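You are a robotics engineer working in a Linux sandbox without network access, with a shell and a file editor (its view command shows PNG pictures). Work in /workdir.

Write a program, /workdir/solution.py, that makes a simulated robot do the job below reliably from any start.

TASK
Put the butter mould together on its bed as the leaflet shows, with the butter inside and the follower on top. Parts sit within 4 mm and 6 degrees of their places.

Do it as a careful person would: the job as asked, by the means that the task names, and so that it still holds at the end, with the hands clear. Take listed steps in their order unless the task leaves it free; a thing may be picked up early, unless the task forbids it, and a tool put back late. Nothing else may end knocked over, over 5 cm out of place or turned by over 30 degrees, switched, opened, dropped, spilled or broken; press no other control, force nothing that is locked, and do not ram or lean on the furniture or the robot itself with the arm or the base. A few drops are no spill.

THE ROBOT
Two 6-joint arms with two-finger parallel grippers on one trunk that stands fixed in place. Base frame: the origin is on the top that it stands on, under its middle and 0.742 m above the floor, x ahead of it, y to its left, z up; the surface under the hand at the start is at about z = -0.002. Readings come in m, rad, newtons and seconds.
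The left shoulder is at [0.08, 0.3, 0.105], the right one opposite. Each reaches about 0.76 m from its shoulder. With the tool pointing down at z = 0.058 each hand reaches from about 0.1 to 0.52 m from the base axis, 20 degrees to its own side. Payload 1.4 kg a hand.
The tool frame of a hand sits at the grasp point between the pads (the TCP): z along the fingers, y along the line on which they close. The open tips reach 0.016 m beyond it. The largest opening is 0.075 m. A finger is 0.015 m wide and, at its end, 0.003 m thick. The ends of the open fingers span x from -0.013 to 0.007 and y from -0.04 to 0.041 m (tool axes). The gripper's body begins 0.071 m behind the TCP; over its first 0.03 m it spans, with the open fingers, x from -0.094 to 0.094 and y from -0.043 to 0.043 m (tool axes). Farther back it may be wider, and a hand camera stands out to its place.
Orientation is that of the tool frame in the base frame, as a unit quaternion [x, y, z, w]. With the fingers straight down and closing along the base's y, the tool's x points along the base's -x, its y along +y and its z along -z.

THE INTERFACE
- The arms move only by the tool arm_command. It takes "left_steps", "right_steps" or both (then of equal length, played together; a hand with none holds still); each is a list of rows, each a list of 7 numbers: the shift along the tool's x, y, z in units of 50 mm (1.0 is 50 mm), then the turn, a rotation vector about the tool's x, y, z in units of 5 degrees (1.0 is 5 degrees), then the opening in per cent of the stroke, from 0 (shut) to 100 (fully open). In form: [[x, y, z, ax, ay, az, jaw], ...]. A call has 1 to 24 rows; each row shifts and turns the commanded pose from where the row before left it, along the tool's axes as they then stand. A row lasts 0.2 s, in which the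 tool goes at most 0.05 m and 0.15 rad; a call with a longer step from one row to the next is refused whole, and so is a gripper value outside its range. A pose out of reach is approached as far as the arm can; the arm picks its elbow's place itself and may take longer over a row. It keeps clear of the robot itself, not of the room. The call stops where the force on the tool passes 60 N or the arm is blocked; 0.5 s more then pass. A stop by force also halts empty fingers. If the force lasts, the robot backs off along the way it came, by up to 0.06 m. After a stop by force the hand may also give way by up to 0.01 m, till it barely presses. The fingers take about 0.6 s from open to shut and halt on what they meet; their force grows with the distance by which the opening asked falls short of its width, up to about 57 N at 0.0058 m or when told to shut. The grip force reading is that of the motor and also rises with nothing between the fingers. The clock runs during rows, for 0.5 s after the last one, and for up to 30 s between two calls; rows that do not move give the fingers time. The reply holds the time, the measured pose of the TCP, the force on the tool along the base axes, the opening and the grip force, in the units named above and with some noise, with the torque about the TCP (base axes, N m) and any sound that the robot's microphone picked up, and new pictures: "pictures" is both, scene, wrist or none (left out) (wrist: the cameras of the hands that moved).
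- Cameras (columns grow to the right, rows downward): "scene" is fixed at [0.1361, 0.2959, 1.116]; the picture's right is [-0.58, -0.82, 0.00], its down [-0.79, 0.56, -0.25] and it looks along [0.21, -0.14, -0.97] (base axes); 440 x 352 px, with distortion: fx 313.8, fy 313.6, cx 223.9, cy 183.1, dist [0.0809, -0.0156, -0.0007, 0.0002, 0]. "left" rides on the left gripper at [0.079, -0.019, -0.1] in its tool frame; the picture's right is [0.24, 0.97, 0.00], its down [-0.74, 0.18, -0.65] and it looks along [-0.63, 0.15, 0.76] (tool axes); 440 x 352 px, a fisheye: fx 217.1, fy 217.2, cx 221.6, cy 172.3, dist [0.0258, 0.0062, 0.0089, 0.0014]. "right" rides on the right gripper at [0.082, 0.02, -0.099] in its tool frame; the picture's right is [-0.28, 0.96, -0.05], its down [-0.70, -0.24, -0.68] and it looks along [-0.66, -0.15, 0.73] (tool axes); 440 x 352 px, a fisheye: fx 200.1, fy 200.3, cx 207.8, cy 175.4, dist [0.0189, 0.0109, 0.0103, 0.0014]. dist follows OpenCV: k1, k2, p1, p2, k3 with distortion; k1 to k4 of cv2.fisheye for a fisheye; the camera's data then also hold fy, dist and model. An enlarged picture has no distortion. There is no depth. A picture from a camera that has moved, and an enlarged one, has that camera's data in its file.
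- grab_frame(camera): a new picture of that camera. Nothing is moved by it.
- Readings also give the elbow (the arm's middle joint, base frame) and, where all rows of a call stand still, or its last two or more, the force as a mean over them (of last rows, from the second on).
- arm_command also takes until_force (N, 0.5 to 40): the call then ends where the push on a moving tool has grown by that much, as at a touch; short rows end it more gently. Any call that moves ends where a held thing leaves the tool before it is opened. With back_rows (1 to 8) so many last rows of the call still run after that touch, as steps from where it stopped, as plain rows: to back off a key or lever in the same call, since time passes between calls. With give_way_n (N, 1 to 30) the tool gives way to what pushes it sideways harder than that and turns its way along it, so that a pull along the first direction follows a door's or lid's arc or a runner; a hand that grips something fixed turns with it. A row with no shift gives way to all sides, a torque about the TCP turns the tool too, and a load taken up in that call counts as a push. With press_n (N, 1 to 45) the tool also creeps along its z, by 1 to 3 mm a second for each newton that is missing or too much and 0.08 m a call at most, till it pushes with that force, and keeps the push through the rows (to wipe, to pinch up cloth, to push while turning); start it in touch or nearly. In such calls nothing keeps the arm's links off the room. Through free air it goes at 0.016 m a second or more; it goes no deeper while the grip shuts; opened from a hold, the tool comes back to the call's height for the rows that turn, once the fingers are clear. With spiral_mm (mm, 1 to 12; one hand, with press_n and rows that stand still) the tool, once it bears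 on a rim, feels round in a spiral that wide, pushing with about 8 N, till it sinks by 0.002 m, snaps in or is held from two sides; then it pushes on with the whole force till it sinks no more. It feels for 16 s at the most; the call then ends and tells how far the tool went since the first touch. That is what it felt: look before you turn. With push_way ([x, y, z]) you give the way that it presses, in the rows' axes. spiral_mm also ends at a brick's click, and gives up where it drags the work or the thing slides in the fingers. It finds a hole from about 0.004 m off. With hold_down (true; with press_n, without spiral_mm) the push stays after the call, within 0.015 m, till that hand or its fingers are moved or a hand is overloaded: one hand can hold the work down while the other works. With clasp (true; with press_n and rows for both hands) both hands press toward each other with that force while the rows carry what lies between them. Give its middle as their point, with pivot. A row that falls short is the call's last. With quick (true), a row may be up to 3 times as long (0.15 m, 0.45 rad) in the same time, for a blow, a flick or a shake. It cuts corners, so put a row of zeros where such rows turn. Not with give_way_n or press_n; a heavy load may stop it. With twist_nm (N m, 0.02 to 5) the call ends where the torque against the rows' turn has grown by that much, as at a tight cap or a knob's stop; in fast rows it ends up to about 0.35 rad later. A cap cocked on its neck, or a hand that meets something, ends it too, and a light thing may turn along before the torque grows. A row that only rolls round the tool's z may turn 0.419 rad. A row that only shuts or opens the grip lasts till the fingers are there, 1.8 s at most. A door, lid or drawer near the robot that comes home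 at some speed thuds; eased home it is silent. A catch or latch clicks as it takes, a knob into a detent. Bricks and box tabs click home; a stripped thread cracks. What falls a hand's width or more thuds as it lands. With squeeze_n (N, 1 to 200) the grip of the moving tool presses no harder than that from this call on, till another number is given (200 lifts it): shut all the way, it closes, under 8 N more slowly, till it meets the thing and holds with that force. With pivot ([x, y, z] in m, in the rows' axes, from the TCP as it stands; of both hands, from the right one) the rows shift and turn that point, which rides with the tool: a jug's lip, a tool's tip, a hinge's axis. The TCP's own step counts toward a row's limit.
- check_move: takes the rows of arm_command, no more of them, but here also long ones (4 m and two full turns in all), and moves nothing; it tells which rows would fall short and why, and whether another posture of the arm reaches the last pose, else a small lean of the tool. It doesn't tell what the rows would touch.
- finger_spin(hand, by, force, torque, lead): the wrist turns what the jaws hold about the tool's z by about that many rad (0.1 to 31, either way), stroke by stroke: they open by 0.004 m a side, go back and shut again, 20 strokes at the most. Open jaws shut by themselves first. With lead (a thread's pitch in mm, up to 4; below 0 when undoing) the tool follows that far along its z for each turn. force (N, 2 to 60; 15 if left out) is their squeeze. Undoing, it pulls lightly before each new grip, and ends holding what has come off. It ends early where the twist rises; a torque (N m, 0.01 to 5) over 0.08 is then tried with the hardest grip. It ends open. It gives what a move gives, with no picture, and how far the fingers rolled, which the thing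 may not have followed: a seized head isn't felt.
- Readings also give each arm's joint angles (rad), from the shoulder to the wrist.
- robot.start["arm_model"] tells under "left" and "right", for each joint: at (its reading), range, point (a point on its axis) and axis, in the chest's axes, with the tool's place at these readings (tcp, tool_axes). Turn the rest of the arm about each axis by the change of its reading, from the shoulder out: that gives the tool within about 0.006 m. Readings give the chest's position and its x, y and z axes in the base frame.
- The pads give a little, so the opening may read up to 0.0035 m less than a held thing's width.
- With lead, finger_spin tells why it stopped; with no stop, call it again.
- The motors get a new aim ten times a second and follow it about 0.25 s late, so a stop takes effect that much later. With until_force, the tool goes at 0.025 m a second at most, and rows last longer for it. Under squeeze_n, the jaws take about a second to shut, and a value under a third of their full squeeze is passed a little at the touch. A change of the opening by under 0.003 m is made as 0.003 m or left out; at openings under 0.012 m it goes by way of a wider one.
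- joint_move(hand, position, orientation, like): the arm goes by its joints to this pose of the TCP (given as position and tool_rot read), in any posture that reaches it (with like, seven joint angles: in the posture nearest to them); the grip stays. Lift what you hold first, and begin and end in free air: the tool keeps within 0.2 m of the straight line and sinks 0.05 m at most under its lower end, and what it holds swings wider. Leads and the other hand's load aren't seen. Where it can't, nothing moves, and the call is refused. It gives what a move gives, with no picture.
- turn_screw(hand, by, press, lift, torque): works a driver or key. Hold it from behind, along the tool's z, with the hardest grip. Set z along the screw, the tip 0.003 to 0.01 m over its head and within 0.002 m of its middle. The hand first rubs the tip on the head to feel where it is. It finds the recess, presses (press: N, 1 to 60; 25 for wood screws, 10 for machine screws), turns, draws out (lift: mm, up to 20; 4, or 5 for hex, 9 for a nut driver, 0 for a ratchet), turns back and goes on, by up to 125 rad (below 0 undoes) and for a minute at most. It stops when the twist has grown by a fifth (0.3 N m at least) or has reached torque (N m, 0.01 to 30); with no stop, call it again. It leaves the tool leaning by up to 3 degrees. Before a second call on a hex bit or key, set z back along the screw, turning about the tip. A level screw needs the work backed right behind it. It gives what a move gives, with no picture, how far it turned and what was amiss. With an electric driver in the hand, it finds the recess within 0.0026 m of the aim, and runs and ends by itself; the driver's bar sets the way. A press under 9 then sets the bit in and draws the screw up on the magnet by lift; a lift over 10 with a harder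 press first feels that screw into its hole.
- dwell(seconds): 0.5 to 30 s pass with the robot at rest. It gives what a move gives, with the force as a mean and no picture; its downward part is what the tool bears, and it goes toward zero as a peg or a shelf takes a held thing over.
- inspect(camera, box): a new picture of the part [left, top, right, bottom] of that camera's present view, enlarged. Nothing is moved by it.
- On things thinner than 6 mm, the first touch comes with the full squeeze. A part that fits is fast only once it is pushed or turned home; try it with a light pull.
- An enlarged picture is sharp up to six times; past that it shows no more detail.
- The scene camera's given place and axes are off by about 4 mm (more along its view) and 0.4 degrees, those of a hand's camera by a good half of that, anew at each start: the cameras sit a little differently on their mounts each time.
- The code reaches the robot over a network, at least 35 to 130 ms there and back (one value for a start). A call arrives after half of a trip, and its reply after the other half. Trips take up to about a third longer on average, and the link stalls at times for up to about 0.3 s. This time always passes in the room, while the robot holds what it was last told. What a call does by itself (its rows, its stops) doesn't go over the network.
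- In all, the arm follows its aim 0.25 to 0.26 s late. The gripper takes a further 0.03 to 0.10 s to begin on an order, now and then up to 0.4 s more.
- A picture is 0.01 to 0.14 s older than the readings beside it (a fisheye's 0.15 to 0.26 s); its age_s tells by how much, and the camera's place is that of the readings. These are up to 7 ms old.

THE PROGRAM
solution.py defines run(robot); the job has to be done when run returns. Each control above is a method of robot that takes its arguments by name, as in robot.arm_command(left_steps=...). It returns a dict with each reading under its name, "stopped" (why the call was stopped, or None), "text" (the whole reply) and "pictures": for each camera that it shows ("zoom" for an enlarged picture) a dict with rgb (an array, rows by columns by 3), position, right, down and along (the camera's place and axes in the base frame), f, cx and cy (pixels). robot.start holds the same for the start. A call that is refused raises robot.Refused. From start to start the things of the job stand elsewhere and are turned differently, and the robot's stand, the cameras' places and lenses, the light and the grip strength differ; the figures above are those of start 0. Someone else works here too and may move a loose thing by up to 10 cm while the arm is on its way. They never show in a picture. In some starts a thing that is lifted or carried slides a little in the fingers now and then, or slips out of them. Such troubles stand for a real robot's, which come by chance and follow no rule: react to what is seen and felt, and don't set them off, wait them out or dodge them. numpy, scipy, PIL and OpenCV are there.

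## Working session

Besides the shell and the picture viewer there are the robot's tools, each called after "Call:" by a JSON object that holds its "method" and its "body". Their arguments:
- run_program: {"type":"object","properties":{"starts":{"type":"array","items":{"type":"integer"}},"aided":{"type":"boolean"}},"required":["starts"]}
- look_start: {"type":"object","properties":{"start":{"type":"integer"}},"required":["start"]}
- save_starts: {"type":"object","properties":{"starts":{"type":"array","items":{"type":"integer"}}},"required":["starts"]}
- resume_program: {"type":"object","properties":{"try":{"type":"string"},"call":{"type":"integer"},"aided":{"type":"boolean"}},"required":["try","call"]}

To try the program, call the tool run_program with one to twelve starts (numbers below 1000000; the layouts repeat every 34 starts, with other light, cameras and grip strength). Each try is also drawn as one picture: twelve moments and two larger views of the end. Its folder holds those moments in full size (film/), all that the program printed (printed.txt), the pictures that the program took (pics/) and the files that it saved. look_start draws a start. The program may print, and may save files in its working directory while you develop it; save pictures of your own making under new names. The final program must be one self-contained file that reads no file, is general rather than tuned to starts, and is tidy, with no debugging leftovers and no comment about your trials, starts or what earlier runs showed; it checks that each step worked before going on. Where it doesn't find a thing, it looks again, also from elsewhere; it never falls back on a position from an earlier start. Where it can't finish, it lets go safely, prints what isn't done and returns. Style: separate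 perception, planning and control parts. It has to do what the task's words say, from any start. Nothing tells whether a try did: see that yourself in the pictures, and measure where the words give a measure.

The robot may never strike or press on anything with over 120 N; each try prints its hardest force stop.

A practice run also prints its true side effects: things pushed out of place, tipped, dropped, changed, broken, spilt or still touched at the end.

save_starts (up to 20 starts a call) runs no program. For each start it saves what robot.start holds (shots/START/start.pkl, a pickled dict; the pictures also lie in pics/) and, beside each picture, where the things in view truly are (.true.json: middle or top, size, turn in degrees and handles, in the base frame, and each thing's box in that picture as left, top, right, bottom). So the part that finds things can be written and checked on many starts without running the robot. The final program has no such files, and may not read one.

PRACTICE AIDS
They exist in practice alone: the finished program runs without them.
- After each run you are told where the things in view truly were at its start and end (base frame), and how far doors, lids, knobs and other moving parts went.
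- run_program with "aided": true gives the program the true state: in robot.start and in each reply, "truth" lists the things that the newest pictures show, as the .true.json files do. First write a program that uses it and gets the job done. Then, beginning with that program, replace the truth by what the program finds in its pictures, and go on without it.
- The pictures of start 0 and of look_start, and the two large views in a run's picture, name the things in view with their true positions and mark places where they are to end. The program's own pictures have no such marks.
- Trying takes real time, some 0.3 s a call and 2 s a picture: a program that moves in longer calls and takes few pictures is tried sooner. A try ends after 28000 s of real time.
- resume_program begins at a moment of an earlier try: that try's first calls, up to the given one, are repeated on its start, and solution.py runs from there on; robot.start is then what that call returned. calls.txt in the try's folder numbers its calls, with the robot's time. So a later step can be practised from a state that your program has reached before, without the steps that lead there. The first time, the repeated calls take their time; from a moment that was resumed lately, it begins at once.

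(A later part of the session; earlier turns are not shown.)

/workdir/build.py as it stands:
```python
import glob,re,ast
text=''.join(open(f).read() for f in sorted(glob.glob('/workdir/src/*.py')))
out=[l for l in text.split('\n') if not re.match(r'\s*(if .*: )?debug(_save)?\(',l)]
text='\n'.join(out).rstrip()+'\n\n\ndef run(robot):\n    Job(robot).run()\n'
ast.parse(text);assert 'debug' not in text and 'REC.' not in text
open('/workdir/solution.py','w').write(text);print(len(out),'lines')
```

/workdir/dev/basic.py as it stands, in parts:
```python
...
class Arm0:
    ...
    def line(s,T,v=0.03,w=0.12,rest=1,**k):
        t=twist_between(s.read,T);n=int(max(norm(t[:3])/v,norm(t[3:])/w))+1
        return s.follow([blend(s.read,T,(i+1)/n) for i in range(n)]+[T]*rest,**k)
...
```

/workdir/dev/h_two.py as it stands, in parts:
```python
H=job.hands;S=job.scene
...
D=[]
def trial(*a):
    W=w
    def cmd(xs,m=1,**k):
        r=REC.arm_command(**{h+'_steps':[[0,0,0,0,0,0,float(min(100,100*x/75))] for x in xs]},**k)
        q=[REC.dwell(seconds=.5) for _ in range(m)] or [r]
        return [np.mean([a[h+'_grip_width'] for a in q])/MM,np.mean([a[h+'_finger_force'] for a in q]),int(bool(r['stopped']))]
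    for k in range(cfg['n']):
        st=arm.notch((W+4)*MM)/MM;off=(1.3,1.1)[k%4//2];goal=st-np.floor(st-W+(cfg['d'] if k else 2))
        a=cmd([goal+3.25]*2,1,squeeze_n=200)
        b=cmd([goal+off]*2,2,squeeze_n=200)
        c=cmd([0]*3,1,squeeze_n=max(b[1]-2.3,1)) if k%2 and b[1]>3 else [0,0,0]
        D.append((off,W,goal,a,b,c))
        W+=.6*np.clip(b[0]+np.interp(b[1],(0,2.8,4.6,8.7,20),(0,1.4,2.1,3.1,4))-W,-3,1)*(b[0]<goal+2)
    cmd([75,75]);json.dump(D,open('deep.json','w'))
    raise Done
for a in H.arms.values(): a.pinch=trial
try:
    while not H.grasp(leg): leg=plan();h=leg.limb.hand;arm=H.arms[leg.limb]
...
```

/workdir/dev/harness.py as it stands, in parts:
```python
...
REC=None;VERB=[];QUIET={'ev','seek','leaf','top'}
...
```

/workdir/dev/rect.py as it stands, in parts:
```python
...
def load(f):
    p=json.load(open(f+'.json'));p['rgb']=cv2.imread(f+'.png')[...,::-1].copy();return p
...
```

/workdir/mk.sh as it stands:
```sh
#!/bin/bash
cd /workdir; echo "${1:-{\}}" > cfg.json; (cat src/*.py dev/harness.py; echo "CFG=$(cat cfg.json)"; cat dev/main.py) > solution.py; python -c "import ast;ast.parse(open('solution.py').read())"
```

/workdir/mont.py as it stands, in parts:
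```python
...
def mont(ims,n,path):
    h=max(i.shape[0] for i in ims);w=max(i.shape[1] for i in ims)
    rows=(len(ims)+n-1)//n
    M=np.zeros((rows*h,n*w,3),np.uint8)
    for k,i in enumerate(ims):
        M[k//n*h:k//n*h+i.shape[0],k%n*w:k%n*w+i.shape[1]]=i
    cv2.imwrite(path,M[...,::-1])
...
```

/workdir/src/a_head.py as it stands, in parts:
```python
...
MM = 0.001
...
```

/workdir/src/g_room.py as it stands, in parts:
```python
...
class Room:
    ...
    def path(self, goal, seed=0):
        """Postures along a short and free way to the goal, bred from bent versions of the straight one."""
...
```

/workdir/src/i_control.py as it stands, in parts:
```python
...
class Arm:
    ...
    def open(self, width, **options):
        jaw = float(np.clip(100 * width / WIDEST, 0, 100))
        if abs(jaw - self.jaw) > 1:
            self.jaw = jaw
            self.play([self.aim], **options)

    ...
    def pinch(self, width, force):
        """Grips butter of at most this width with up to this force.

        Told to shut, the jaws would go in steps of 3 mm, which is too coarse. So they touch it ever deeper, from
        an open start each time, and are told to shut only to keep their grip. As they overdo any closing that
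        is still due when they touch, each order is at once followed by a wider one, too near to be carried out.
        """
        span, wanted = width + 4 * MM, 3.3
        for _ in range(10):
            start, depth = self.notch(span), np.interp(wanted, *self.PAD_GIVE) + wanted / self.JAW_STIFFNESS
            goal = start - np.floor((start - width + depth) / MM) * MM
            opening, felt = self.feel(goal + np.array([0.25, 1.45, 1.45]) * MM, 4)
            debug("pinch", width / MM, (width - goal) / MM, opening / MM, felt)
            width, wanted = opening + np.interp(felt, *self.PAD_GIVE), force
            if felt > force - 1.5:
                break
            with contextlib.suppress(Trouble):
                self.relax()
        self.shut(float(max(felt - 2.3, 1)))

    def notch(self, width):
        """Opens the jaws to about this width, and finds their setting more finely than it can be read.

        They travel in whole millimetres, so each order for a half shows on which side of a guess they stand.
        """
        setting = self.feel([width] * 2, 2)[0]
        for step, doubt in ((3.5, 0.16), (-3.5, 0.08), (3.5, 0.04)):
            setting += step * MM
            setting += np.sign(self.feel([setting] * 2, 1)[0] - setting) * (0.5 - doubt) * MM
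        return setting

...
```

```bash
cd /workdir; python - <<'E'
s=open('dev/h_two.py').read()
a=s.index('def trial');b=s.index('for a in H.arms.values()')
s=s[:a]+'''def trial(*a):
    W=w
    def cmd(xs,m=1,sh=0,**k):
        zs=([-sh,sh,-sh,sh]+[0]*9)
        r=REC.arm_command(**{h+'_steps':[[0,0,z/50,0,0,0,float(min(100,100*x/75))] for x,z in zip(xs,zs)]},**k)
        q=[REC.dwell(seconds=.5) for _ in range(m)]+[r]*(not r['stopped'])
        return [np.mean([a[h+'_grip_width'] for a in q])/MM,np.mean([a[h+'_finger_force'] for a in q]),int(bool(r['stopped'])),r['time']]
    V=cfg['V']
    for k in range(cfg['n']):
        far,sh,offs=V[k%len(V)]
        a=cmd([min(W-3+far,74)]*2,1,squeeze_n=200);st=a[0];goal=st-np.floor(st-W+(cfg['d'] if k else 2));t=REC.t
        b=cmd([goal+o for o in offs],2,sh,squeeze_n=200);b[3]-=t
        D.append((k%len(V),W,goal,a,b))
        W+=.6*np.clip(b[0]+np.interp(b[1],(0,2.8,4.6,8.7,20),(0,1.4,2.1,3.1,4))-W,-3,1)
    cmd([75,75]);json.dump(D,open('deep.json','w'))
    raise Done
'''+s[b:]
open('dev/h_var.py','w').write(s)
E
cat > dev/var.py <<'E'
import json,sys,glob,numpy as np
for f in sorted(glob.glob('runs/%s*/deep.json'%sys.argv[1])):
    D=json.load(open(f));print(f,len(D),'W',*['%.0f'%d[1] for d in D[::10]])
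    for v in sorted({d[0] for d in D}):
        E=[d for d in D if d[0]==v]
        print(' ',v,'t%.1f'%np.median([d[4][3] for d in E]),' '.join('%.1f/%.0f%s'%(b[0]-g-b[1]/5.5,b[1],'S'*b[2]) for o,W,g,a,b in E))
E
./mk.sh '{"hook":"h_var.py","steps":0,"n":108,"d":3.4,"V":[[7,0,[0.1,1.35,1.35,1.35]],[7,0.6,[0.1,1.35,1.35,1.35]],[30,0.6,[0.1,1.35,1.35,1.35]],[30,0,[0.1,1.35,1.35,1.35]],[30,0.6,[0.1,1.45,2.2,2.2]],[7,0.6,[0.1,1.45,2.2,2.2]]]}'
```

```text
(no output)
```

Call:
{"method": "run_program", "body": {"starts": [366,367], "aided": true}}

```text
start 366: the program ran to its end; ended at 738 s after 616 calls; force stops 0; side effects: bm butter broken; picture: runs/078_start366/film.png
truly, at the start (base frame, m): long mould side middle [0.477, 0.156, 0.04], turned -121.0 degrees; short mould end middle [0.452, 0.239, 0.035], turned 58.0 degrees; tie bar middle [0.266, 0.053, 0.012], turned 44.0 degrees; brass pin middle [0.154, 0.336, 0.007], turned -85.0 degrees; long mould side middle [0.522, 0.128, 0.04], turned -122.0 degrees; short mould end middle [0.391, 0.14, 0.035], turned 58.0 degrees; tie bar middle [0.2, -0.08, 0.012], turned 146.0 degrees; brass pin middle [0.042, 0.128, 0.007], turned -95.0 degrees; butter pat middle [0.565, 0.35, 0.03], turned 67.0 degrees; knobbed follower middle [0.313, 0.481, 0.027], turned 166.0 degrees; buttermilk jug middle [0.257, -0.461, 0.105], turned 120.0 degrees; pin holder middle [0.135, 0.14, 0.016], turned -90.0 degrees; board holder middle [0.472, 0.159, 0.009], turned -122.0 degrees; marble slab middle [0.589, 0.415, 0.004], turned -175.0 degrees
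truly, at the end (base frame, m): long mould side middle [0.477, 0.156, 0.04], turned -121.0 degrees; short mould end middle [0.452, 0.239, 0.035], turned 58.0 degrees; tie bar middle [0.266, 0.053, 0.012], turned 44.0 degrees; brass pin middle [0.154, 0.336, 0.007], turned -85.0 degrees; long mould side middle [0.522, 0.128, 0.04], turned -122.0 degrees; short mould end middle [0.391, 0.14, 0.035], turned 58.0 degrees; tie bar middle [0.2, -0.08, 0.012], turned 146.0 degrees; brass pin middle [0.042, 0.128, 0.007], turned -95.0 degrees; butter pat middle [0.565, 0.348, 0.03], turned 67.0 degrees; knobbed follower middle [0.313, 0.481, 0.027], turned 166.0 degrees; buttermilk jug middle [0.257, -0.461, 0.105], turned 120.0 degrees; marble slab middle [0.588, 0.416, 0.004], turned -176.0 degrees; board holder middle [0.472, 0.159, 0.009], turned -122.0 degrees; pin holder middle [0.135, 0.14, 0.016], turned -90.0 degrees
Not in place: side, end, bar, pin, butter, follower.

start 367: the program ran to its end; ended at 715 s after 609 calls; force stops 0; side effects: bm butter broken; picture: runs/078_start367/film.png
truly, at the start (base frame, m): long mould side middle [0.49, -0.025, 0.039], turned -146.0 degrees; short mould end middle [0.501, 0.063, 0.035], turned 34.0 degrees; tie bar middle [0.263, -0.062, 0.011], turned 45.0 degrees; brass pin middle [0.345, -0.169, 0.006], turned 128.0 degrees; long mould side middle [0.52, -0.069, 0.039], turned -146.0 degrees; short mould end middle [0.403, -0.003, 0.035], turned 34.0 degrees; tie bar middle [0.026, -0.104, 0.011], turned -31.0 degrees; brass pin middle [0.129, 0.16, 0.006], turned 108.0 degrees; butter pat middle [0.575, 0.182, 0.03], turned -19.0 degrees; knobbed follower middle [0.286, 0.316, 0.027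], turned 111.0 degrees; marble slab middle [0.588, 0.208, 0.002], turned -123.0 degrees; buttermilk jug middle [0.151, -0.475, 0.103], turned 108.0 degrees; board holder middle [0.486, -0.02, 0.008], turned -146.0 degrees; pin holder middle [0.111, 0.066, 0.016], turned -116.0 degrees
truly, at the end (base frame, m): long mould side middle [0.49, -0.025, 0.039], turned -146.0 degrees; short mould end middle [0.501, 0.063, 0.035], turned 34.0 degrees; tie bar middle [0.263, -0.062, 0.011], turned 45.0 degrees; brass pin middle [0.345, -0.169, 0.006], turned 128.0 degrees; long mould side middle [0.52, -0.069, 0.039], turned -146.0 degrees; short mould end middle [0.403, -0.003, 0.035], turned 34.0 degrees; tie bar middle [0.026, -0.104, 0.011], turned -31.0 degrees; brass pin middle [0.129, 0.16, 0.006], turned 108.0 degrees; butter pat middle [0.575, 0.183, 0.03], turned -19.0 degrees; knobbed follower middle [0.286, 0.316, 0.027], turned 111.0 degrees; buttermilk jug middle [0.151, -0.475, 0.103], turned 108.0 degrees; board holder middle [0.486, -0.02, 0.008], turned -146.0 degrees; marble slab middle [0.588, 0.208, 0.002], turned -123.0 degrees
Not in place: side, end, bar, pin, butter, follower.
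```

```bash
cd /workdir; python build.py; python dev/var.py $(ls runs | tail -1 | cut -c1-3)
```

```text
3279 lines
runs/078_start366/deep.json 108 W 56 54 50 50 50 48 46 44 40 35 33
  0 t1.7 1.4/1 -1.5/9 0.1/0 -2.0/9 -1.8/8 0.0/4 -2.0/9 -0.0/1 -2.0/9 -1.7/10 0.1/4 1.7/0 1.4/0 0.0/5 2.4/0 -1.7/11 -1.7/11 0.1/5
  1 t1.6 -0.5/5 -1.9/10 0.0/1 -1.5/8 -1.9/9 -0.2/5 -2.3/11 -0.1/2 -1.6/9 0.1/0 -1.4/9 -0.1/2 -0.1/1 -1.5/10 0.1/4 -1.1/8 1.1/0 -1.9/12
  2 t1.8 -0.0/3 -2.1/11 0.0/2 -1.8/9 -1.6/8 -2.3/11 -1.3/6 -0.2/6 -1.7/9 -0.2/3 -0.1/5 2.3/0 0.8/0 1.7/0 -1.2/8 -1.4/8 0.9/0 -0.3/5
  3 t1.7 -1.3/6 1.6/0 -0.2/5 0.5/4 -1.7/9 -0.2/6 -2.1/9S -1.1/6 -0.2/5 -1.1/6 -1.2/8 -1.0/7 -0.1/2 0.1/1 -1.3/8 -1.3/8 -0.1/4 -1.7/11
  4 t1.7 -0.2/4 2.9/0 3.3/0 0.0/4 1.9/2 3.1/0 2.2/0 2.4/0 1.9/2 3.0/0 1.7/2 2.6/1 -0.3/5 2.8/0 -0.1/4 0.0/4 3.2/0 3.1/0
  5 t1.6 -0.2/5 2.9/0 1.9/1 2.4/1 0.7/5 2.5/1 3.3/0 2.3/1 2.6/0 2.5/0 2.6/0 -0.1/5 3.1/0 1.1/0 0.0/5 0.0/5 2.8/0 1.9/0
runs/078_start367/deep.json 108 W 57 56 52 51 46 44 44 42 39 37 36
  0 t1.5 0.3/2 -1.3/9 -0.0/0 -2.0/11 -0.1/2 -0.0/2 -1.5/8 -2.2/12 -1.1/7 -0.9/7 1.5/0 -0.9/7 0.0/4 0.8/1 0.1/4 -0.0/4 -1.4/7 -0.1/4
  1 t1.5 0.2/3 -0.3/5 -0.2/2 -1.9/11 1.0/2 1.2/0 -1.5/8 -2.2/12 -0.4/4 0.0/4 0.1/2 0.1/4 -0.1/5 0.2/4 0.3/5 -0.2/5 -0.4/4 -1.8/11
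  2 t1.7 -1.8/8 -1.2/8 -0.4/3 -1.7/8 -0.8/6 1.3/0 -0.1/5 1.2/0 -1.7/9 -1.9/10 2.7/0 -1.7/10 1.2/0 0.0/4 -1.9/10 0.3/5 -0.2/5 0.0/3
  3 t1.6 -1.7/9 -2.0/9 -1.1/6 -1.3/8 -0.2/4 -0.3/2 -1.3/6 -1.5/6 -0.2/5 -0.2/5 0.1/4 -0.1/5 -0.1/2 -1.4/10 1.2/0 -1.4/9 -1.0/8 -1.5/8
  4 t1.6 -0.2/5 1.1/0 0.7/3 2.8/0 -0.8/8 0.1/2 -0.3/6 0.0/4 -0.3/5 -0.3/5 3.1/0 2.9/0 -0.3/4 2.5/0 0.0/4 -0.1/4 3.1/0 -0.4/4
  5 t1.5 0.2/5 3.1/0 -0.1/5 3.5/0 3.5/0 3.1/0 0.1/5 3.1/0 3.5/0 0.1/5 0.0/4 0.1/4 -0.1/4 3.1/0 3.1/0 1.5/0 -0.4/4 -0.2/5
```

```bash
cd /workdir; rm -rf runs/078*/pics; cat > dev/varplot.py <<'E'
import json,sys,glob,numpy as np,cv2
sys.path.insert(0,'/workdir');from mont import mont
ims=[]
for f in sum((sorted(glob.glob('runs/%s*/deep.json'%r)) for r in sys.argv[1:]),[]):
    D=json.load(open(f))
    if '063' in f: T=[(g+o,b[0],b[1],int(o<0)) for o,W,g,b,c in D]
    elif '078' in f: T=[(g+.1,b[0],b[1],2*(v>3)) for v,W,g,a,b in D]
    elif '060' in f: T=[(d[6][3],d[6][0],d[6][1],0) for d in D]
    else: T=[(g,b[0],b[1],v) for v,W,g,a,b in D]
    Wi=[x+np.interp(F,(0,2.8,4.6,8.7,20),(0,1.4,2.1,3.1,4)) if F>1.5 else None for a,x,F,v in T]
    segs=[[]]
    for i,w in enumerate(Wi):
        if w is None: continue
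        if segs[-1] and w<np.median([Wi[j] for j in segs[-1]])-1.3: segs.append([])
        segs[-1].append(i)
    im=np.full((420,560,3),255,np.uint8);P=lambda d,F:(int(20+d*130),int(400-F*26))
    for d in np.arange(0,4.1,.5): cv2.line(im,P(d,0),P(d,14),(225,)*3);cv2.putText(im,str(d),P(d-.05,-.6),0,.35,(0,0,0))
    for F in range(0,15): cv2.line(im,P(0,F),P(4.1,F),(225,)*3);cv2.putText(im,str(F),P(-.14,F),0,.35,(0,0,0))
    cols=[(0,0,255),(0,160,0),(150,150,150),(255,140,0),(200,0,200),(0,180,200)]
    for n,s in enumerate(segs):
        W=np.median([Wi[j] for j in s])
        for j in s: cv2.circle(im,P(W-T[j][0],T[j][2]),3,cols[T[j][3]],-1)
        if n+1<len(segs):
            js=[j for j in range(s[-1]+1,segs[n+1][0]+1)]
            j=next((j for j in js if T[j][1]<W-.8),js[-1])
            cv2.drawMarker(im,P(W-T[j][0],14),(255,0,0),1,10,2)
    cv2.putText(im,f[5:17],(40,70),0,.6,(0,0,0));ims.append(im)
mont(ims,3,'/tmp/a.png')
E
python dev/varplot.py 078 063 060
```

```text
(no output)
```

View /tmp/a.png

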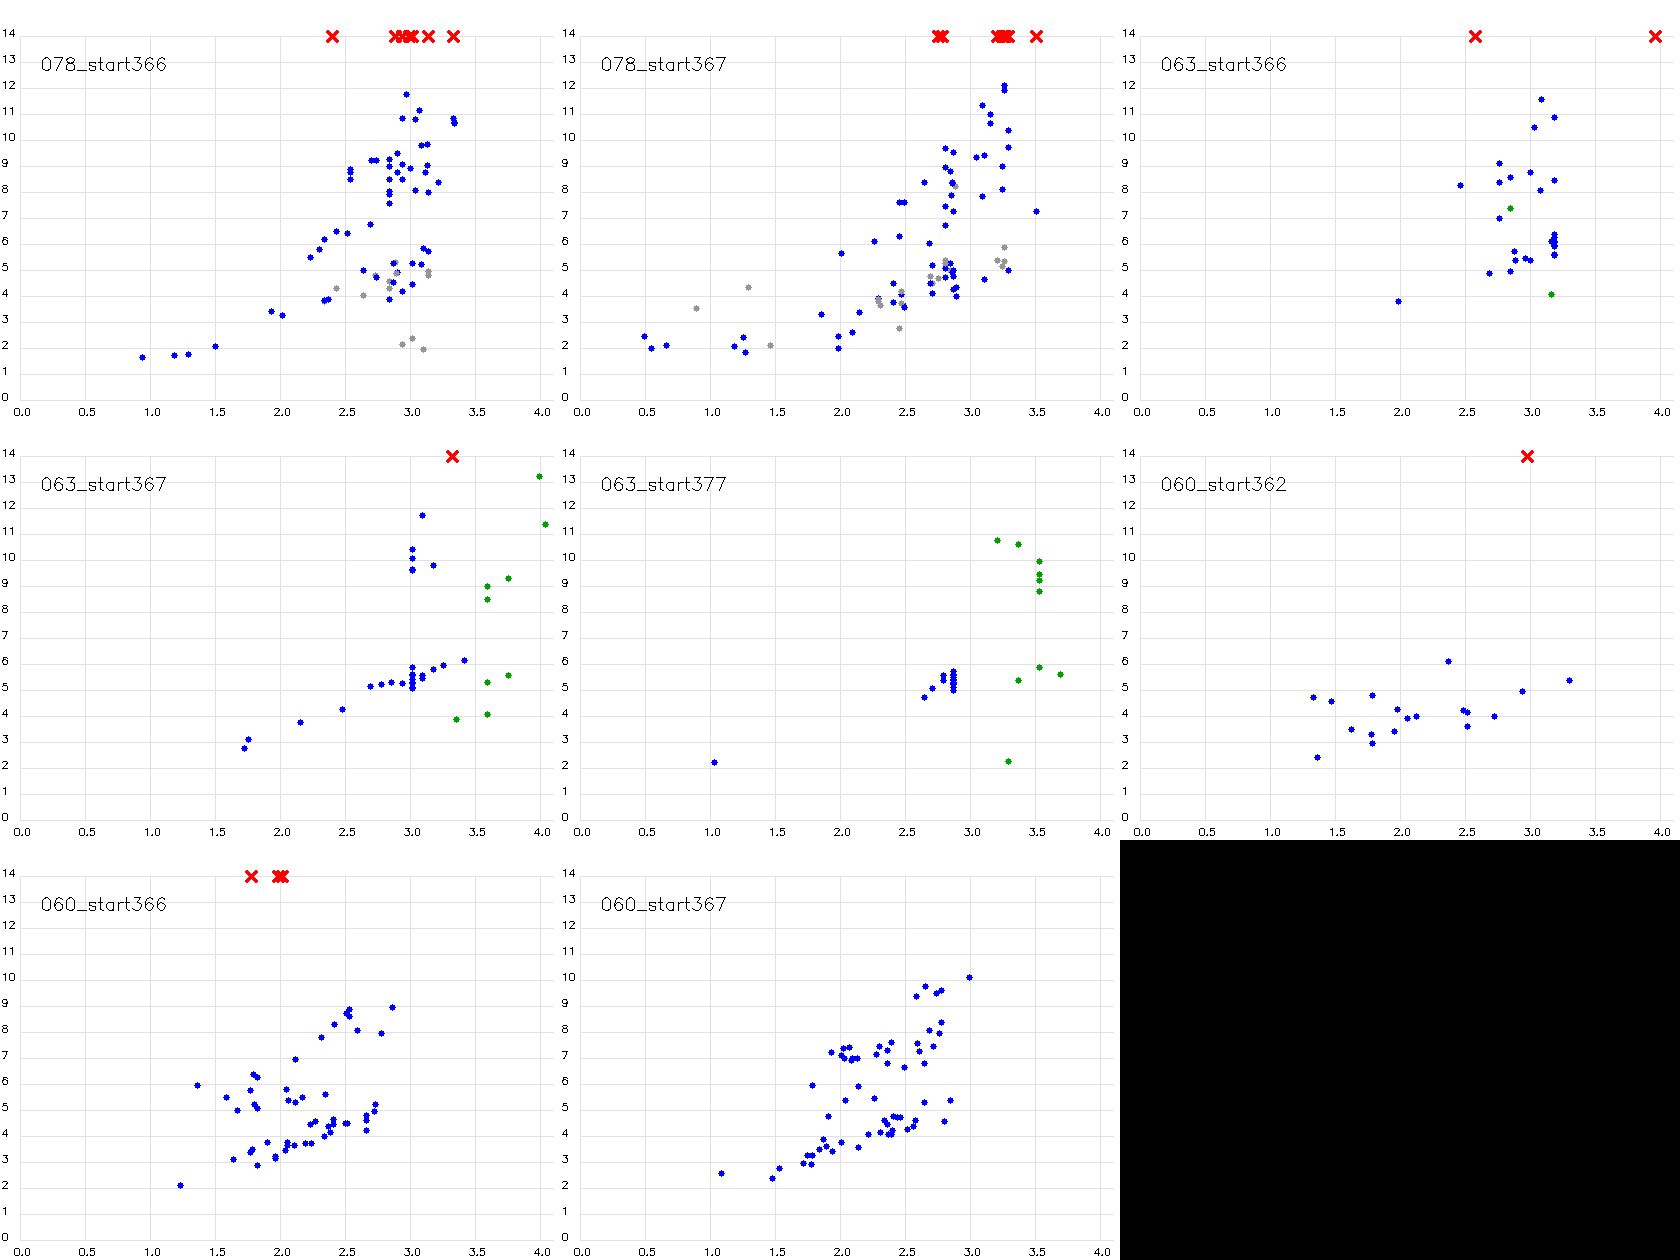

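```bash
cd /workdir; python - <<'E'
s=open('dev/h_var.py').read()
a=s.index("        a=cmd([min(W-3");b=s.index("        D.append")
s=s[:a]+'''        st=cmd([W+far]*2,0,squeeze_n=200)[0]
        for step,doubt in ((3.5,.16),(-3.5,.08),(3.5,.04),(-3.5,.02)):
            st+=step;st+=np.sign(cmd([st]*2,0)[0]-st)*(.5-doubt)
        a=[st];goal=st-np.floor(st-W+(cfg['d'] if k else 2));t=REC.t
        b=cmd([goal+o for o in offs],1,sh,squeeze_n=200);b[3]-=t
'''+s[b:]
s=s.replace("+[r]*(not r['stopped'])","+[r]*(not r['stopped'] or not m)")
open('dev/h_var2.py','w').write(s)
E
./mk.sh '{"hook":"h_var2.py","steps":0,"n":88,"d":3.55,"V":[[6,0,[0.44,1.45,1.45]],[1.6,0,[0.44,1.45,1.45]],[6,0.6,[3.4,1.1,1.45,1.45]],[6,0,[0.35,1.45,1.45]]]}'
```

```text
(no output)
```

Call:
{"method": "run_program", "body": {"starts": [366,367], "aided": true}}

```text
start 366: the program ran to its end; ended at 741 s after 694 calls; force stops 0; side effects: bm butter broken; picture: runs/079_start366/film.png
truly, at the start (base frame, m): long mould side middle [0.477, 0.156, 0.04], turned -121.0 degrees; short mould end middle [0.452, 0.239, 0.035], turned 58.0 degrees; tie bar middle [0.266, 0.053, 0.012], turned 44.0 degrees; brass pin middle [0.154, 0.336, 0.007], turned -85.0 degrees; long mould side middle [0.522, 0.128, 0.04], turned -122.0 degrees; short mould end middle [0.391, 0.14, 0.035], turned 58.0 degrees; tie bar middle [0.2, -0.08, 0.012], turned 146.0 degrees; brass pin middle [0.042, 0.128, 0.007], turned -95.0 degrees; butter pat middle [0.565, 0.35, 0.03], turned 67.0 degrees; knobbed follower middle [0.313, 0.481, 0.027], turned 166.0 degrees; buttermilk jug middle [0.257, -0.461, 0.105], turned 120.0 degrees; pin holder middle [0.135, 0.14, 0.016], turned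 -90.0 degrees; board holder middle [0.472, 0.159, 0.009], turned -122.0 degrees; marble slab middle [0.589, 0.415, 0.004], turned -175.0 degrees
truly, at the end (base frame, m): long mould side middle [0.477, 0.156, 0.04], turned -121.0 degrees; short mould end middle [0.452, 0.239, 0.035], turned 58.0 degrees; tie bar middle [0.266, 0.053, 0.012], turned 44.0 degrees; brass pin middle [0.154, 0.336, 0.007], turned -85.0 degrees; long mould side middle [0.522, 0.128, 0.04], turned -122.0 degrees; short mould end middle [0.391, 0.14, 0.035], turned 58.0 degrees; tie bar middle [0.2, -0.08, 0.012], turned 146.0 degrees; brass pin middle [0.042, 0.128, 0.007], turned -95.0 degrees; butter pat middle [0.566, 0.349, 0.03], turned 67.0 degrees; knobbed follower middle [0.313, 0.481, 0.027], turned 166.0 degrees; buttermilk jug middle [0.257, -0.461, 0.105], turned 120.0 degrees; marble slab middle [0.588, 0.416, 0.004], turned -175.0 degrees; board holder middle [0.472, 0.159, 0.009], turned -122.0 degrees; pin holder middle [0.135, 0.14, 0.016], turned -90.0 degrees
Not in place: side, end, bar, pin, butter, follower.

start 367: the program ran to its end; ended at 725 s after 684 calls; force stops 0; side effects: bm butter broken; picture: runs/079_start367/film.png
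truly, at the start (base frame, m): long mould side middle [0.49, -0.025, 0.039], turned -146.0 degrees; short mould end middle [0.501, 0.063, 0.035], turned 34.0 degrees; tie bar middle [0.263, -0.062, 0.011], turned 45.0 degrees; brass pin middle [0.345, -0.169, 0.006], turned 128.0 degrees; long mould side middle [0.52, -0.069, 0.039], turned -146.0 degrees; short mould end middle [0.403, -0.003, 0.035], turned 34.0 degrees; tie bar middle [0.026, -0.104, 0.011], turned -31.0 degrees; brass pin middle [0.129, 0.16, 0.006], turned 108.0 degrees; butter pat middle [0.575, 0.182, 0.03], turned -19.0 degrees; knobbed follower middle [0.286, 0.316, 0.027], turned 111.0 degrees; marble slab middle [0.588, 0.208, 0.002], turned -123.0 degrees; buttermilk jug middle [0.151, -0.475, 0.103], turned 108.0 degrees; board holder middle [0.486, -0.02, 0.008], turned -146.0 degrees; pin holder middle [0.111, 0.066, 0.016], turned -116.0 degrees
truly, at the end (base frame, m): long mould side middle [0.49, -0.025, 0.039], turned -146.0 degrees; short mould end middle [0.501, 0.063, 0.035], turned 34.0 degrees; tie bar middle [0.263, -0.062, 0.011], turned 45.0 degrees; brass pin middle [0.345, -0.169, 0.006], turned 128.0 degrees; long mould side middle [0.52, -0.069, 0.039], turned -146.0 degrees; short mould end middle [0.403, -0.003, 0.035], turned 34.0 degrees; tie bar middle [0.026, -0.104, 0.011], turned -31.0 degrees; brass pin middle [0.129, 0.16, 0.006], turned 108.0 degrees; butter pat middle [0.577, 0.183, 0.03], turned -19.0 degrees; knobbed follower middle [0.286, 0.316, 0.027], turned 111.0 degrees; buttermilk jug middle [0.151, -0.475, 0.103], turned 108.0 degrees; board holder middle [0.486, -0.02, 0.008], turned -146.0 degrees
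Not in place: side, end, bar, pin, butter, follower.
```

```bash
cd /workdir; python build.py; python dev/var.py $(ls runs | tail -1 | cut -c1-3)
```

```text
3279 lines
runs/079_start366/deep.json 88 W 56 56 55 52 52 51 51 51 52
  0 t1.3 -0.0/3 0.0/5 -0.0/5 0.1/5 -0.1/5 -0.0/6 0.0/5 -0.0/3 -0.1/5 -0.1/5 -0.2/5 -0.1/5 -0.2/5 -0.1/5 -0.1/4 -0.1/5 -0.1/5 -0.3/6 -0.2/5 -0.1/5 -0.1/5 -0.2/6
  1 t1.3 0.0/5 -0.1/5 -0.1/6 -2.2/11 -0.2/5 -0.1/6 0.0/5 -0.2/4 -0.0/5 -0.0/5 -0.1/5 -0.1/5 -0.2/6 -0.1/5 -0.1/5 -0.1/5 -0.1/5 -0.1/5 -0.1/5 -0.1/5 -0.1/5 -0.1/6
  2 t1.5 -0.8/7 -1.0/7 -1.0/8 -1.0/8 -0.8/7 -0.9/7 1.6/0 3.1/0 -0.8/7 -0.9/8 -0.9/8 -1.0/8 -1.0/8 -0.9/7 -0.9/8 -0.8/7 -0.9/8 -1.0/8 -0.9/8 -0.9/8 -0.9/8 -0.8/7
  3 t1.3 -0.0/4 -0.2/5 -0.1/5 -1.5/8 -0.1/5 -0.1/5 -0.1/1 -0.1/4 -0.0/4 0.1/5 0.1/5 0.1/5 0.0/5 -0.0/5 0.0/4 -0.1/4 0.1/5 0.0/5 0.0/5 0.1/5 0.1/5 -0.0/5
runs/079_start367/deep.json 88 W 57 56 50 47 44 44 44 44 44
  0 t1.3 0.2/2 -0.2/5 -0.3/6 -0.0/2 0.2/5 -0.0/2 0.3/4 0.1/4 0.2/5 -0.1/4 -0.2/6 0.1/5 -0.1/5 0.0/5 -0.1/5 -0.2/6 -0.2/5 -0.2/5 -0.2/6 -0.2/5 0.1/5 -0.2/6
  1 t1.2 0.1/3 -0.0/5 0.2/6 -0.1/3 -0.3/5 1.0/2 -0.1/5 -0.1/4 0.3/5 0.1/5 -0.2/6 -0.2/5 -0.2/6 -0.1/5 -0.1/6 -0.1/6 -0.2/6 -0.1/5 -0.1/5 -0.1/5 -0.2/5 -0.2/6
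  2 t1.5 -0.1/4 -0.6/6 1.5/0 -0.2/4 1.2/0 2.7/0 0.5/0 0.1/5 1.2/0 -0.2/5 0.6/4 0.4/4S -0.9/7 0.1/5 -0.1/5S 0.0/5S 0.1/4S -0.1/5S -0.1/5S -0.8/8 -0.0/4S -0.8/7
  3 t1.3 0.1/4 -0.1/6 -0.1/0 0.0/5 0.0/2 0.0/4 0.1/3 0.1/6 -0.0/3 -0.2/5 0.0/4 -0.2/5 -0.1/5 -0.2/5 -0.2/5 -0.3/6 -0.2/6 -0.2/5 -0.2/5 -0.1/4 -0.2/5 -0.0/4
```

```bash
cd /workdir; rm -rf runs/079*/pics; python - <<'E'
p='src/i_control.py';s=open(p).read()
s=s.replace("span, wanted = width + 4 * MM, 3.3","span, wanted = width + 6 * MM, 3.3")
s=s.replace("np.array([0.25, 1.45, 1.45])","np.array([0.44, 1.45, 1.45])")
s=s.replace("((3.5, 0.16), (-3.5, 0.08), (3.5, 0.04))","((3.5, 0.16), (-3.5, 0.08), (3.5, 0.04), (-3.5, 0.02))")
s=s.replace("""is still due when they touch, each order is at once followed by a wider one, too near to be carried out.
""","""is still due when they touch, each order is the widest that still takes them to the goal, and is at once
        followed by a wider one, too near to be carried out.
""")
open(p,'w').write(s)
E
for r in runs/065_start434 runs/066_start502; do echo $r; grep -E " (SHOVE|TROUBLE|pushed|CLEAR) | LEG pin" $r/log.txt | cut -c1-220; done; ./mk.sh '{"cap":2400}'
```

```text
runs/065_start434
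runs/066_start502
528 1185 pushed [-3.08 0.25 -0.57 -0.70 -0.07 -0.28]
528 1215 LEG pin right 3.66 <9.1 0.0 4.4 -0.0 -110.0 -0.0> <19.1 128.4 8.6 -4.5 -76.3 -5.7> <306.4 154.3 94.5 0.3 1.5 -53.0>
582 1415 LEG pin left 14.72 <8.6 5.0 -1.6 19.6 -73.2 25.6> <130.7 332.2 7.6 3.4 -82.2 3.9> <200.0 387.0 8.6 74.3 -42.9 48.9>
612 1495 TROUBLE stopped in row 11 (left hand): the held thing left the tool; the commanded pose is now the measured one
648 1623 LEG pin left 7.44 <-1.6 -0.9 -49.9 -6.5 -1.8 -149.9> <176.7 464.0 7.1 -164.3 -72.9 -0.0> <385.3 93.0 116.7 100.8 98.9 -40.4>
726 1821 LEG pin left 2.17 <4.2 -7.2 5.7 -125.0 72.1 58.3> <160.1 -59.9 8.3 -86.7 23.3 -72.9> <412.6 290.4 94.5 -1.4 1.6 -158.0>
```

Call:
{"method": "run_program", "body": {"starts": [638,634]}}

```text
start 638: the program ran to its end; ended at 1160 s after 1118 calls; force stops 0; side effects: none; picture: runs/080_start638/film.png
truly, at the start (base frame, m): long mould side middle [0.477, 0.156, 0.04], turned -121.0 degrees; short mould end middle [0.452, 0.239, 0.035], turned 58.0 degrees; tie bar middle [0.266, 0.053, 0.012], turned 44.0 degrees; brass pin middle [0.154, 0.336, 0.007], turned -85.0 degrees; long mould side middle [0.522, 0.128, 0.04], turned -122.0 degrees; short mould end middle [0.391, 0.14, 0.035], turned 58.0 degrees; tie bar middle [0.2, -0.08, 0.012], turned 146.0 degrees; brass pin middle [0.042, 0.128, 0.007], turned -95.0 degrees; butter pat middle [0.565, 0.35, 0.03], turned 67.0 degrees; knobbed follower middle [0.313, 0.481, 0.027], turned 166.0 degrees; buttermilk jug middle [0.257, -0.461, 0.105], turned 120.0 degrees; pin holder middle [0.135, 0.14, 0.016], turned -90.0 degrees; board holder middle [0.472, 0.159, 0.009], turned -122.0 degrees; marble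 slab middle [0.589, 0.415, 0.004], turned -175.0 degrees
truly, at the end (base frame, m): long mould side middle [0.283, 0.285, 0.049], turned -128.0 degrees; short mould end middle [0.35, 0.309, 0.053], turned -38.0 degrees; tie bar middle [0.26, 0.192, 0.059], turned -128.0 degrees; brass pin middle [0.413, 0.293, 0.044], turned -61.0 degrees; long mould side middle [0.345, 0.237, 0.049], turned 52.0 degrees; short mould end middle [0.275, 0.213, 0.053], turned -38.0 degrees; tie bar middle [0.367, 0.329, 0.059], turned -128.0 degrees; brass pin middle [0.307, 0.156, 0.044], turned -156.0 degrees; knobbed follower middle [0.312, 0.261, 0.099], turned 52.0 degrees; buttermilk jug middle [0.257, -0.461, 0.105], turned 120.0 degrees; marble slab middle [0.588, 0.415, 0.004], turned -176.0 degrees; board holder middle [0.472, 0.159, 0.009], turned -122.0 degrees; pin holder middle [0.135, 0.14, 0.016], turned -90.0 degrees
The mould is put together.

start 634: the program ran to its end; ended at 985 s after 957 calls; force stops 0; side effects: none; picture: runs/080_start634/film.png
truly, at the start (base frame, m): long mould side middle [0.512, 0.133, 0.032], turned -124.0 degrees; short mould end middle [0.492, 0.21, 0.028], turned 59.0 degrees; tie bar middle [0.178, 0.351, 0.007], turned 146.0 degrees; brass pin middle [0.256, -0.032, 0.002], turned 163.0 degrees; long mould side middle [0.552, 0.107, 0.032], turned -124.0 degrees; short mould end middle [0.433, 0.123, 0.028], turned 56.0 degrees; tie bar middle [0.135, -0.017, 0.007], turned 121.0 degrees; brass pin middle [0.394, 0.009, 0.002], turned -103.0 degrees; butter pat middle [0.596, 0.427, 0.026], turned 90.0 degrees; knobbed follower middle [0.494, 0.523, 0.021], turned -141.0 degrees; buttermilk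 jug middle [0.337, -0.412, 0.101], turned 29.0 degrees
truly, at the end (base frame, m): long mould side middle [0.387, 0.237, 0.041], turned 50.0 degrees; short mould end middle [0.396, 0.303, 0.045], turned -40.0 degrees; tie bar middle [0.309, 0.2, 0.049], turned -130.0 degrees; brass pin middle [0.452, 0.285, 0.036], turned 134.0 degrees; long mould side middle [0.333, 0.283, 0.041], turned -130.0 degrees; short mould end middle [0.324, 0.218, 0.045], turned -40.0 degrees; tie bar middle [0.411, 0.32, 0.049], turned -130.0 degrees; brass pin middle [0.35, 0.165, 0.036], turned -80.0 degrees; butter pat middle [0.363, 0.26, 0.039], turned 49.0 degrees; knobbed follower middle [0.361, 0.261, 0.086], turned -130.0 degrees; buttermilk jug middle [0.337, -0.412, 0.101], turned 29.0 degrees; marble slab middle [0.579, 0.364, 0.0], turned -140.0 degrees; board holder middle [0.507, 0.136, 0.004], turned -124.0 degrees
The mould is put together.
```

```bash
cd /workdir; python build.py; for r in runs/080*; do echo $r; grep -E " (SHOVE|TROUBLE|pushed|CLEAR|pinch|END) | LEG pin" $r/log.txt | cut -c1-200; done
```

```text
3280 lines
runs/080_start634
507 838 pushed [-1.94 -1.41 -3.07 0.50 -1.24 0.64]
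586 969 pushed [-1.94 -0.59 0.79 -0.66 0.89 0.26]
586 971 LEG pin left 1.99 <4.9 0.0 8.8 -0.0 -145.0 -0.0> <376.5 -1.3 13.1 -1.4 -81.0 -1.6> <459.6 282.8 86.8 1.7 -0.2 109.6>
636 1050 LEG pin left 1.99 <8.0 2.1 5.7 156.3 20.6 -72.9> <282.1 -20.7 8.7 -78.1 -61.9 -105.5> <459.6 282.8 86.8 1.8 -0.4 124.6>
681 1126 SHOVE butter 15.02 3.31 left <603.5 424.2 7.6 1.2 1.6 91.6> <609.8 461.1 7.6 1.4 1.3 69.1>
713 1166 pushed [-8.90 -10.56 -2.28 -2.88 7.39 8.46]
713 1175 SHOVE butter 11.08 2.73 left <616.4 449.0 5.0 -5.6 6.0 77.6> <630.2 483.5 5.0 -4.1 6.7 55.0>
743 1216 pushed [4.11 0.18 -5.62 -0.39 -7.62 3.79]
776 1260 pinch 50.97 1.49 51.80 0.05
793 1277 pinch 51.82 3.13 49.20 3.17
810 1295 pinch 50.75 3.47 48.50 5.75
957 1517 END <367.2 257.9 19.9 -0.0 -0.0 -130.4> 0.96 sid 0.7/0.2 sid 0.5/0.2 end 0.1/0.0 end 0.0/0.0 but 2.9/1.9 bar 0.3/0.9 bar 0.9/1.6 pin 0.5/0.0 pin 0.4/0.0 fol 0.6/0.7
runs/080_start638
649 1092 pushed [-2.75 0.47 -0.58 -0.49 -0.14 -0.46]
649 1107 TROUBLE the hands cannot get at what comes next
660 1154 LEG pin left 14.98 <5.0 8.7 0.1 44.2 -76.5 48.2> <130.9 335.6 7.5 14.8 -81.6 -7.7> <300.0 -21.5 6.9 58.9 -58.9 -24.6>
712 1252 LEG pin left 2.41 <4.2 7.2 5.7 125.0 72.1 -58.3> <270.4 -114.6 7.6 45.9 -68.4 -18.3> <413.4 293.8 93.2 1.6 0.3 82.0>
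823 1413 LEG pin right 4.05 <9.1 0.0 4.4 -0.0 -110.0 -0.0> <17.8 130.8 7.0 -2.1 -80.5 -2.5> <306.8 157.1 93.2 0.3 1.5 -53.0>
842 1469 TROUBLE no free way for the right arm
918 1593 pinch 56.01 1.29 55.00 1.80
935 1612 pinch 55.90 2.72 53.70 3.98
952 1629 pinch 55.56 2.76 53.50 4.35
969 1646 pinch 55.50 2.98 53.50 5.03
1118 1887 END <313.1 262.1 19.6 -0.0 -0.0 -128.0> 1.06 sid 0.8/0.3 sid 0.8/0.1 end 0.0/0.0 end 0.0/0.0 bar 0.9/0.1 bar 1.0/0.6 pin 0.7/0.0 but 1.3/1.9 fol 0.7/0.4 pin 0.9/0.0
```

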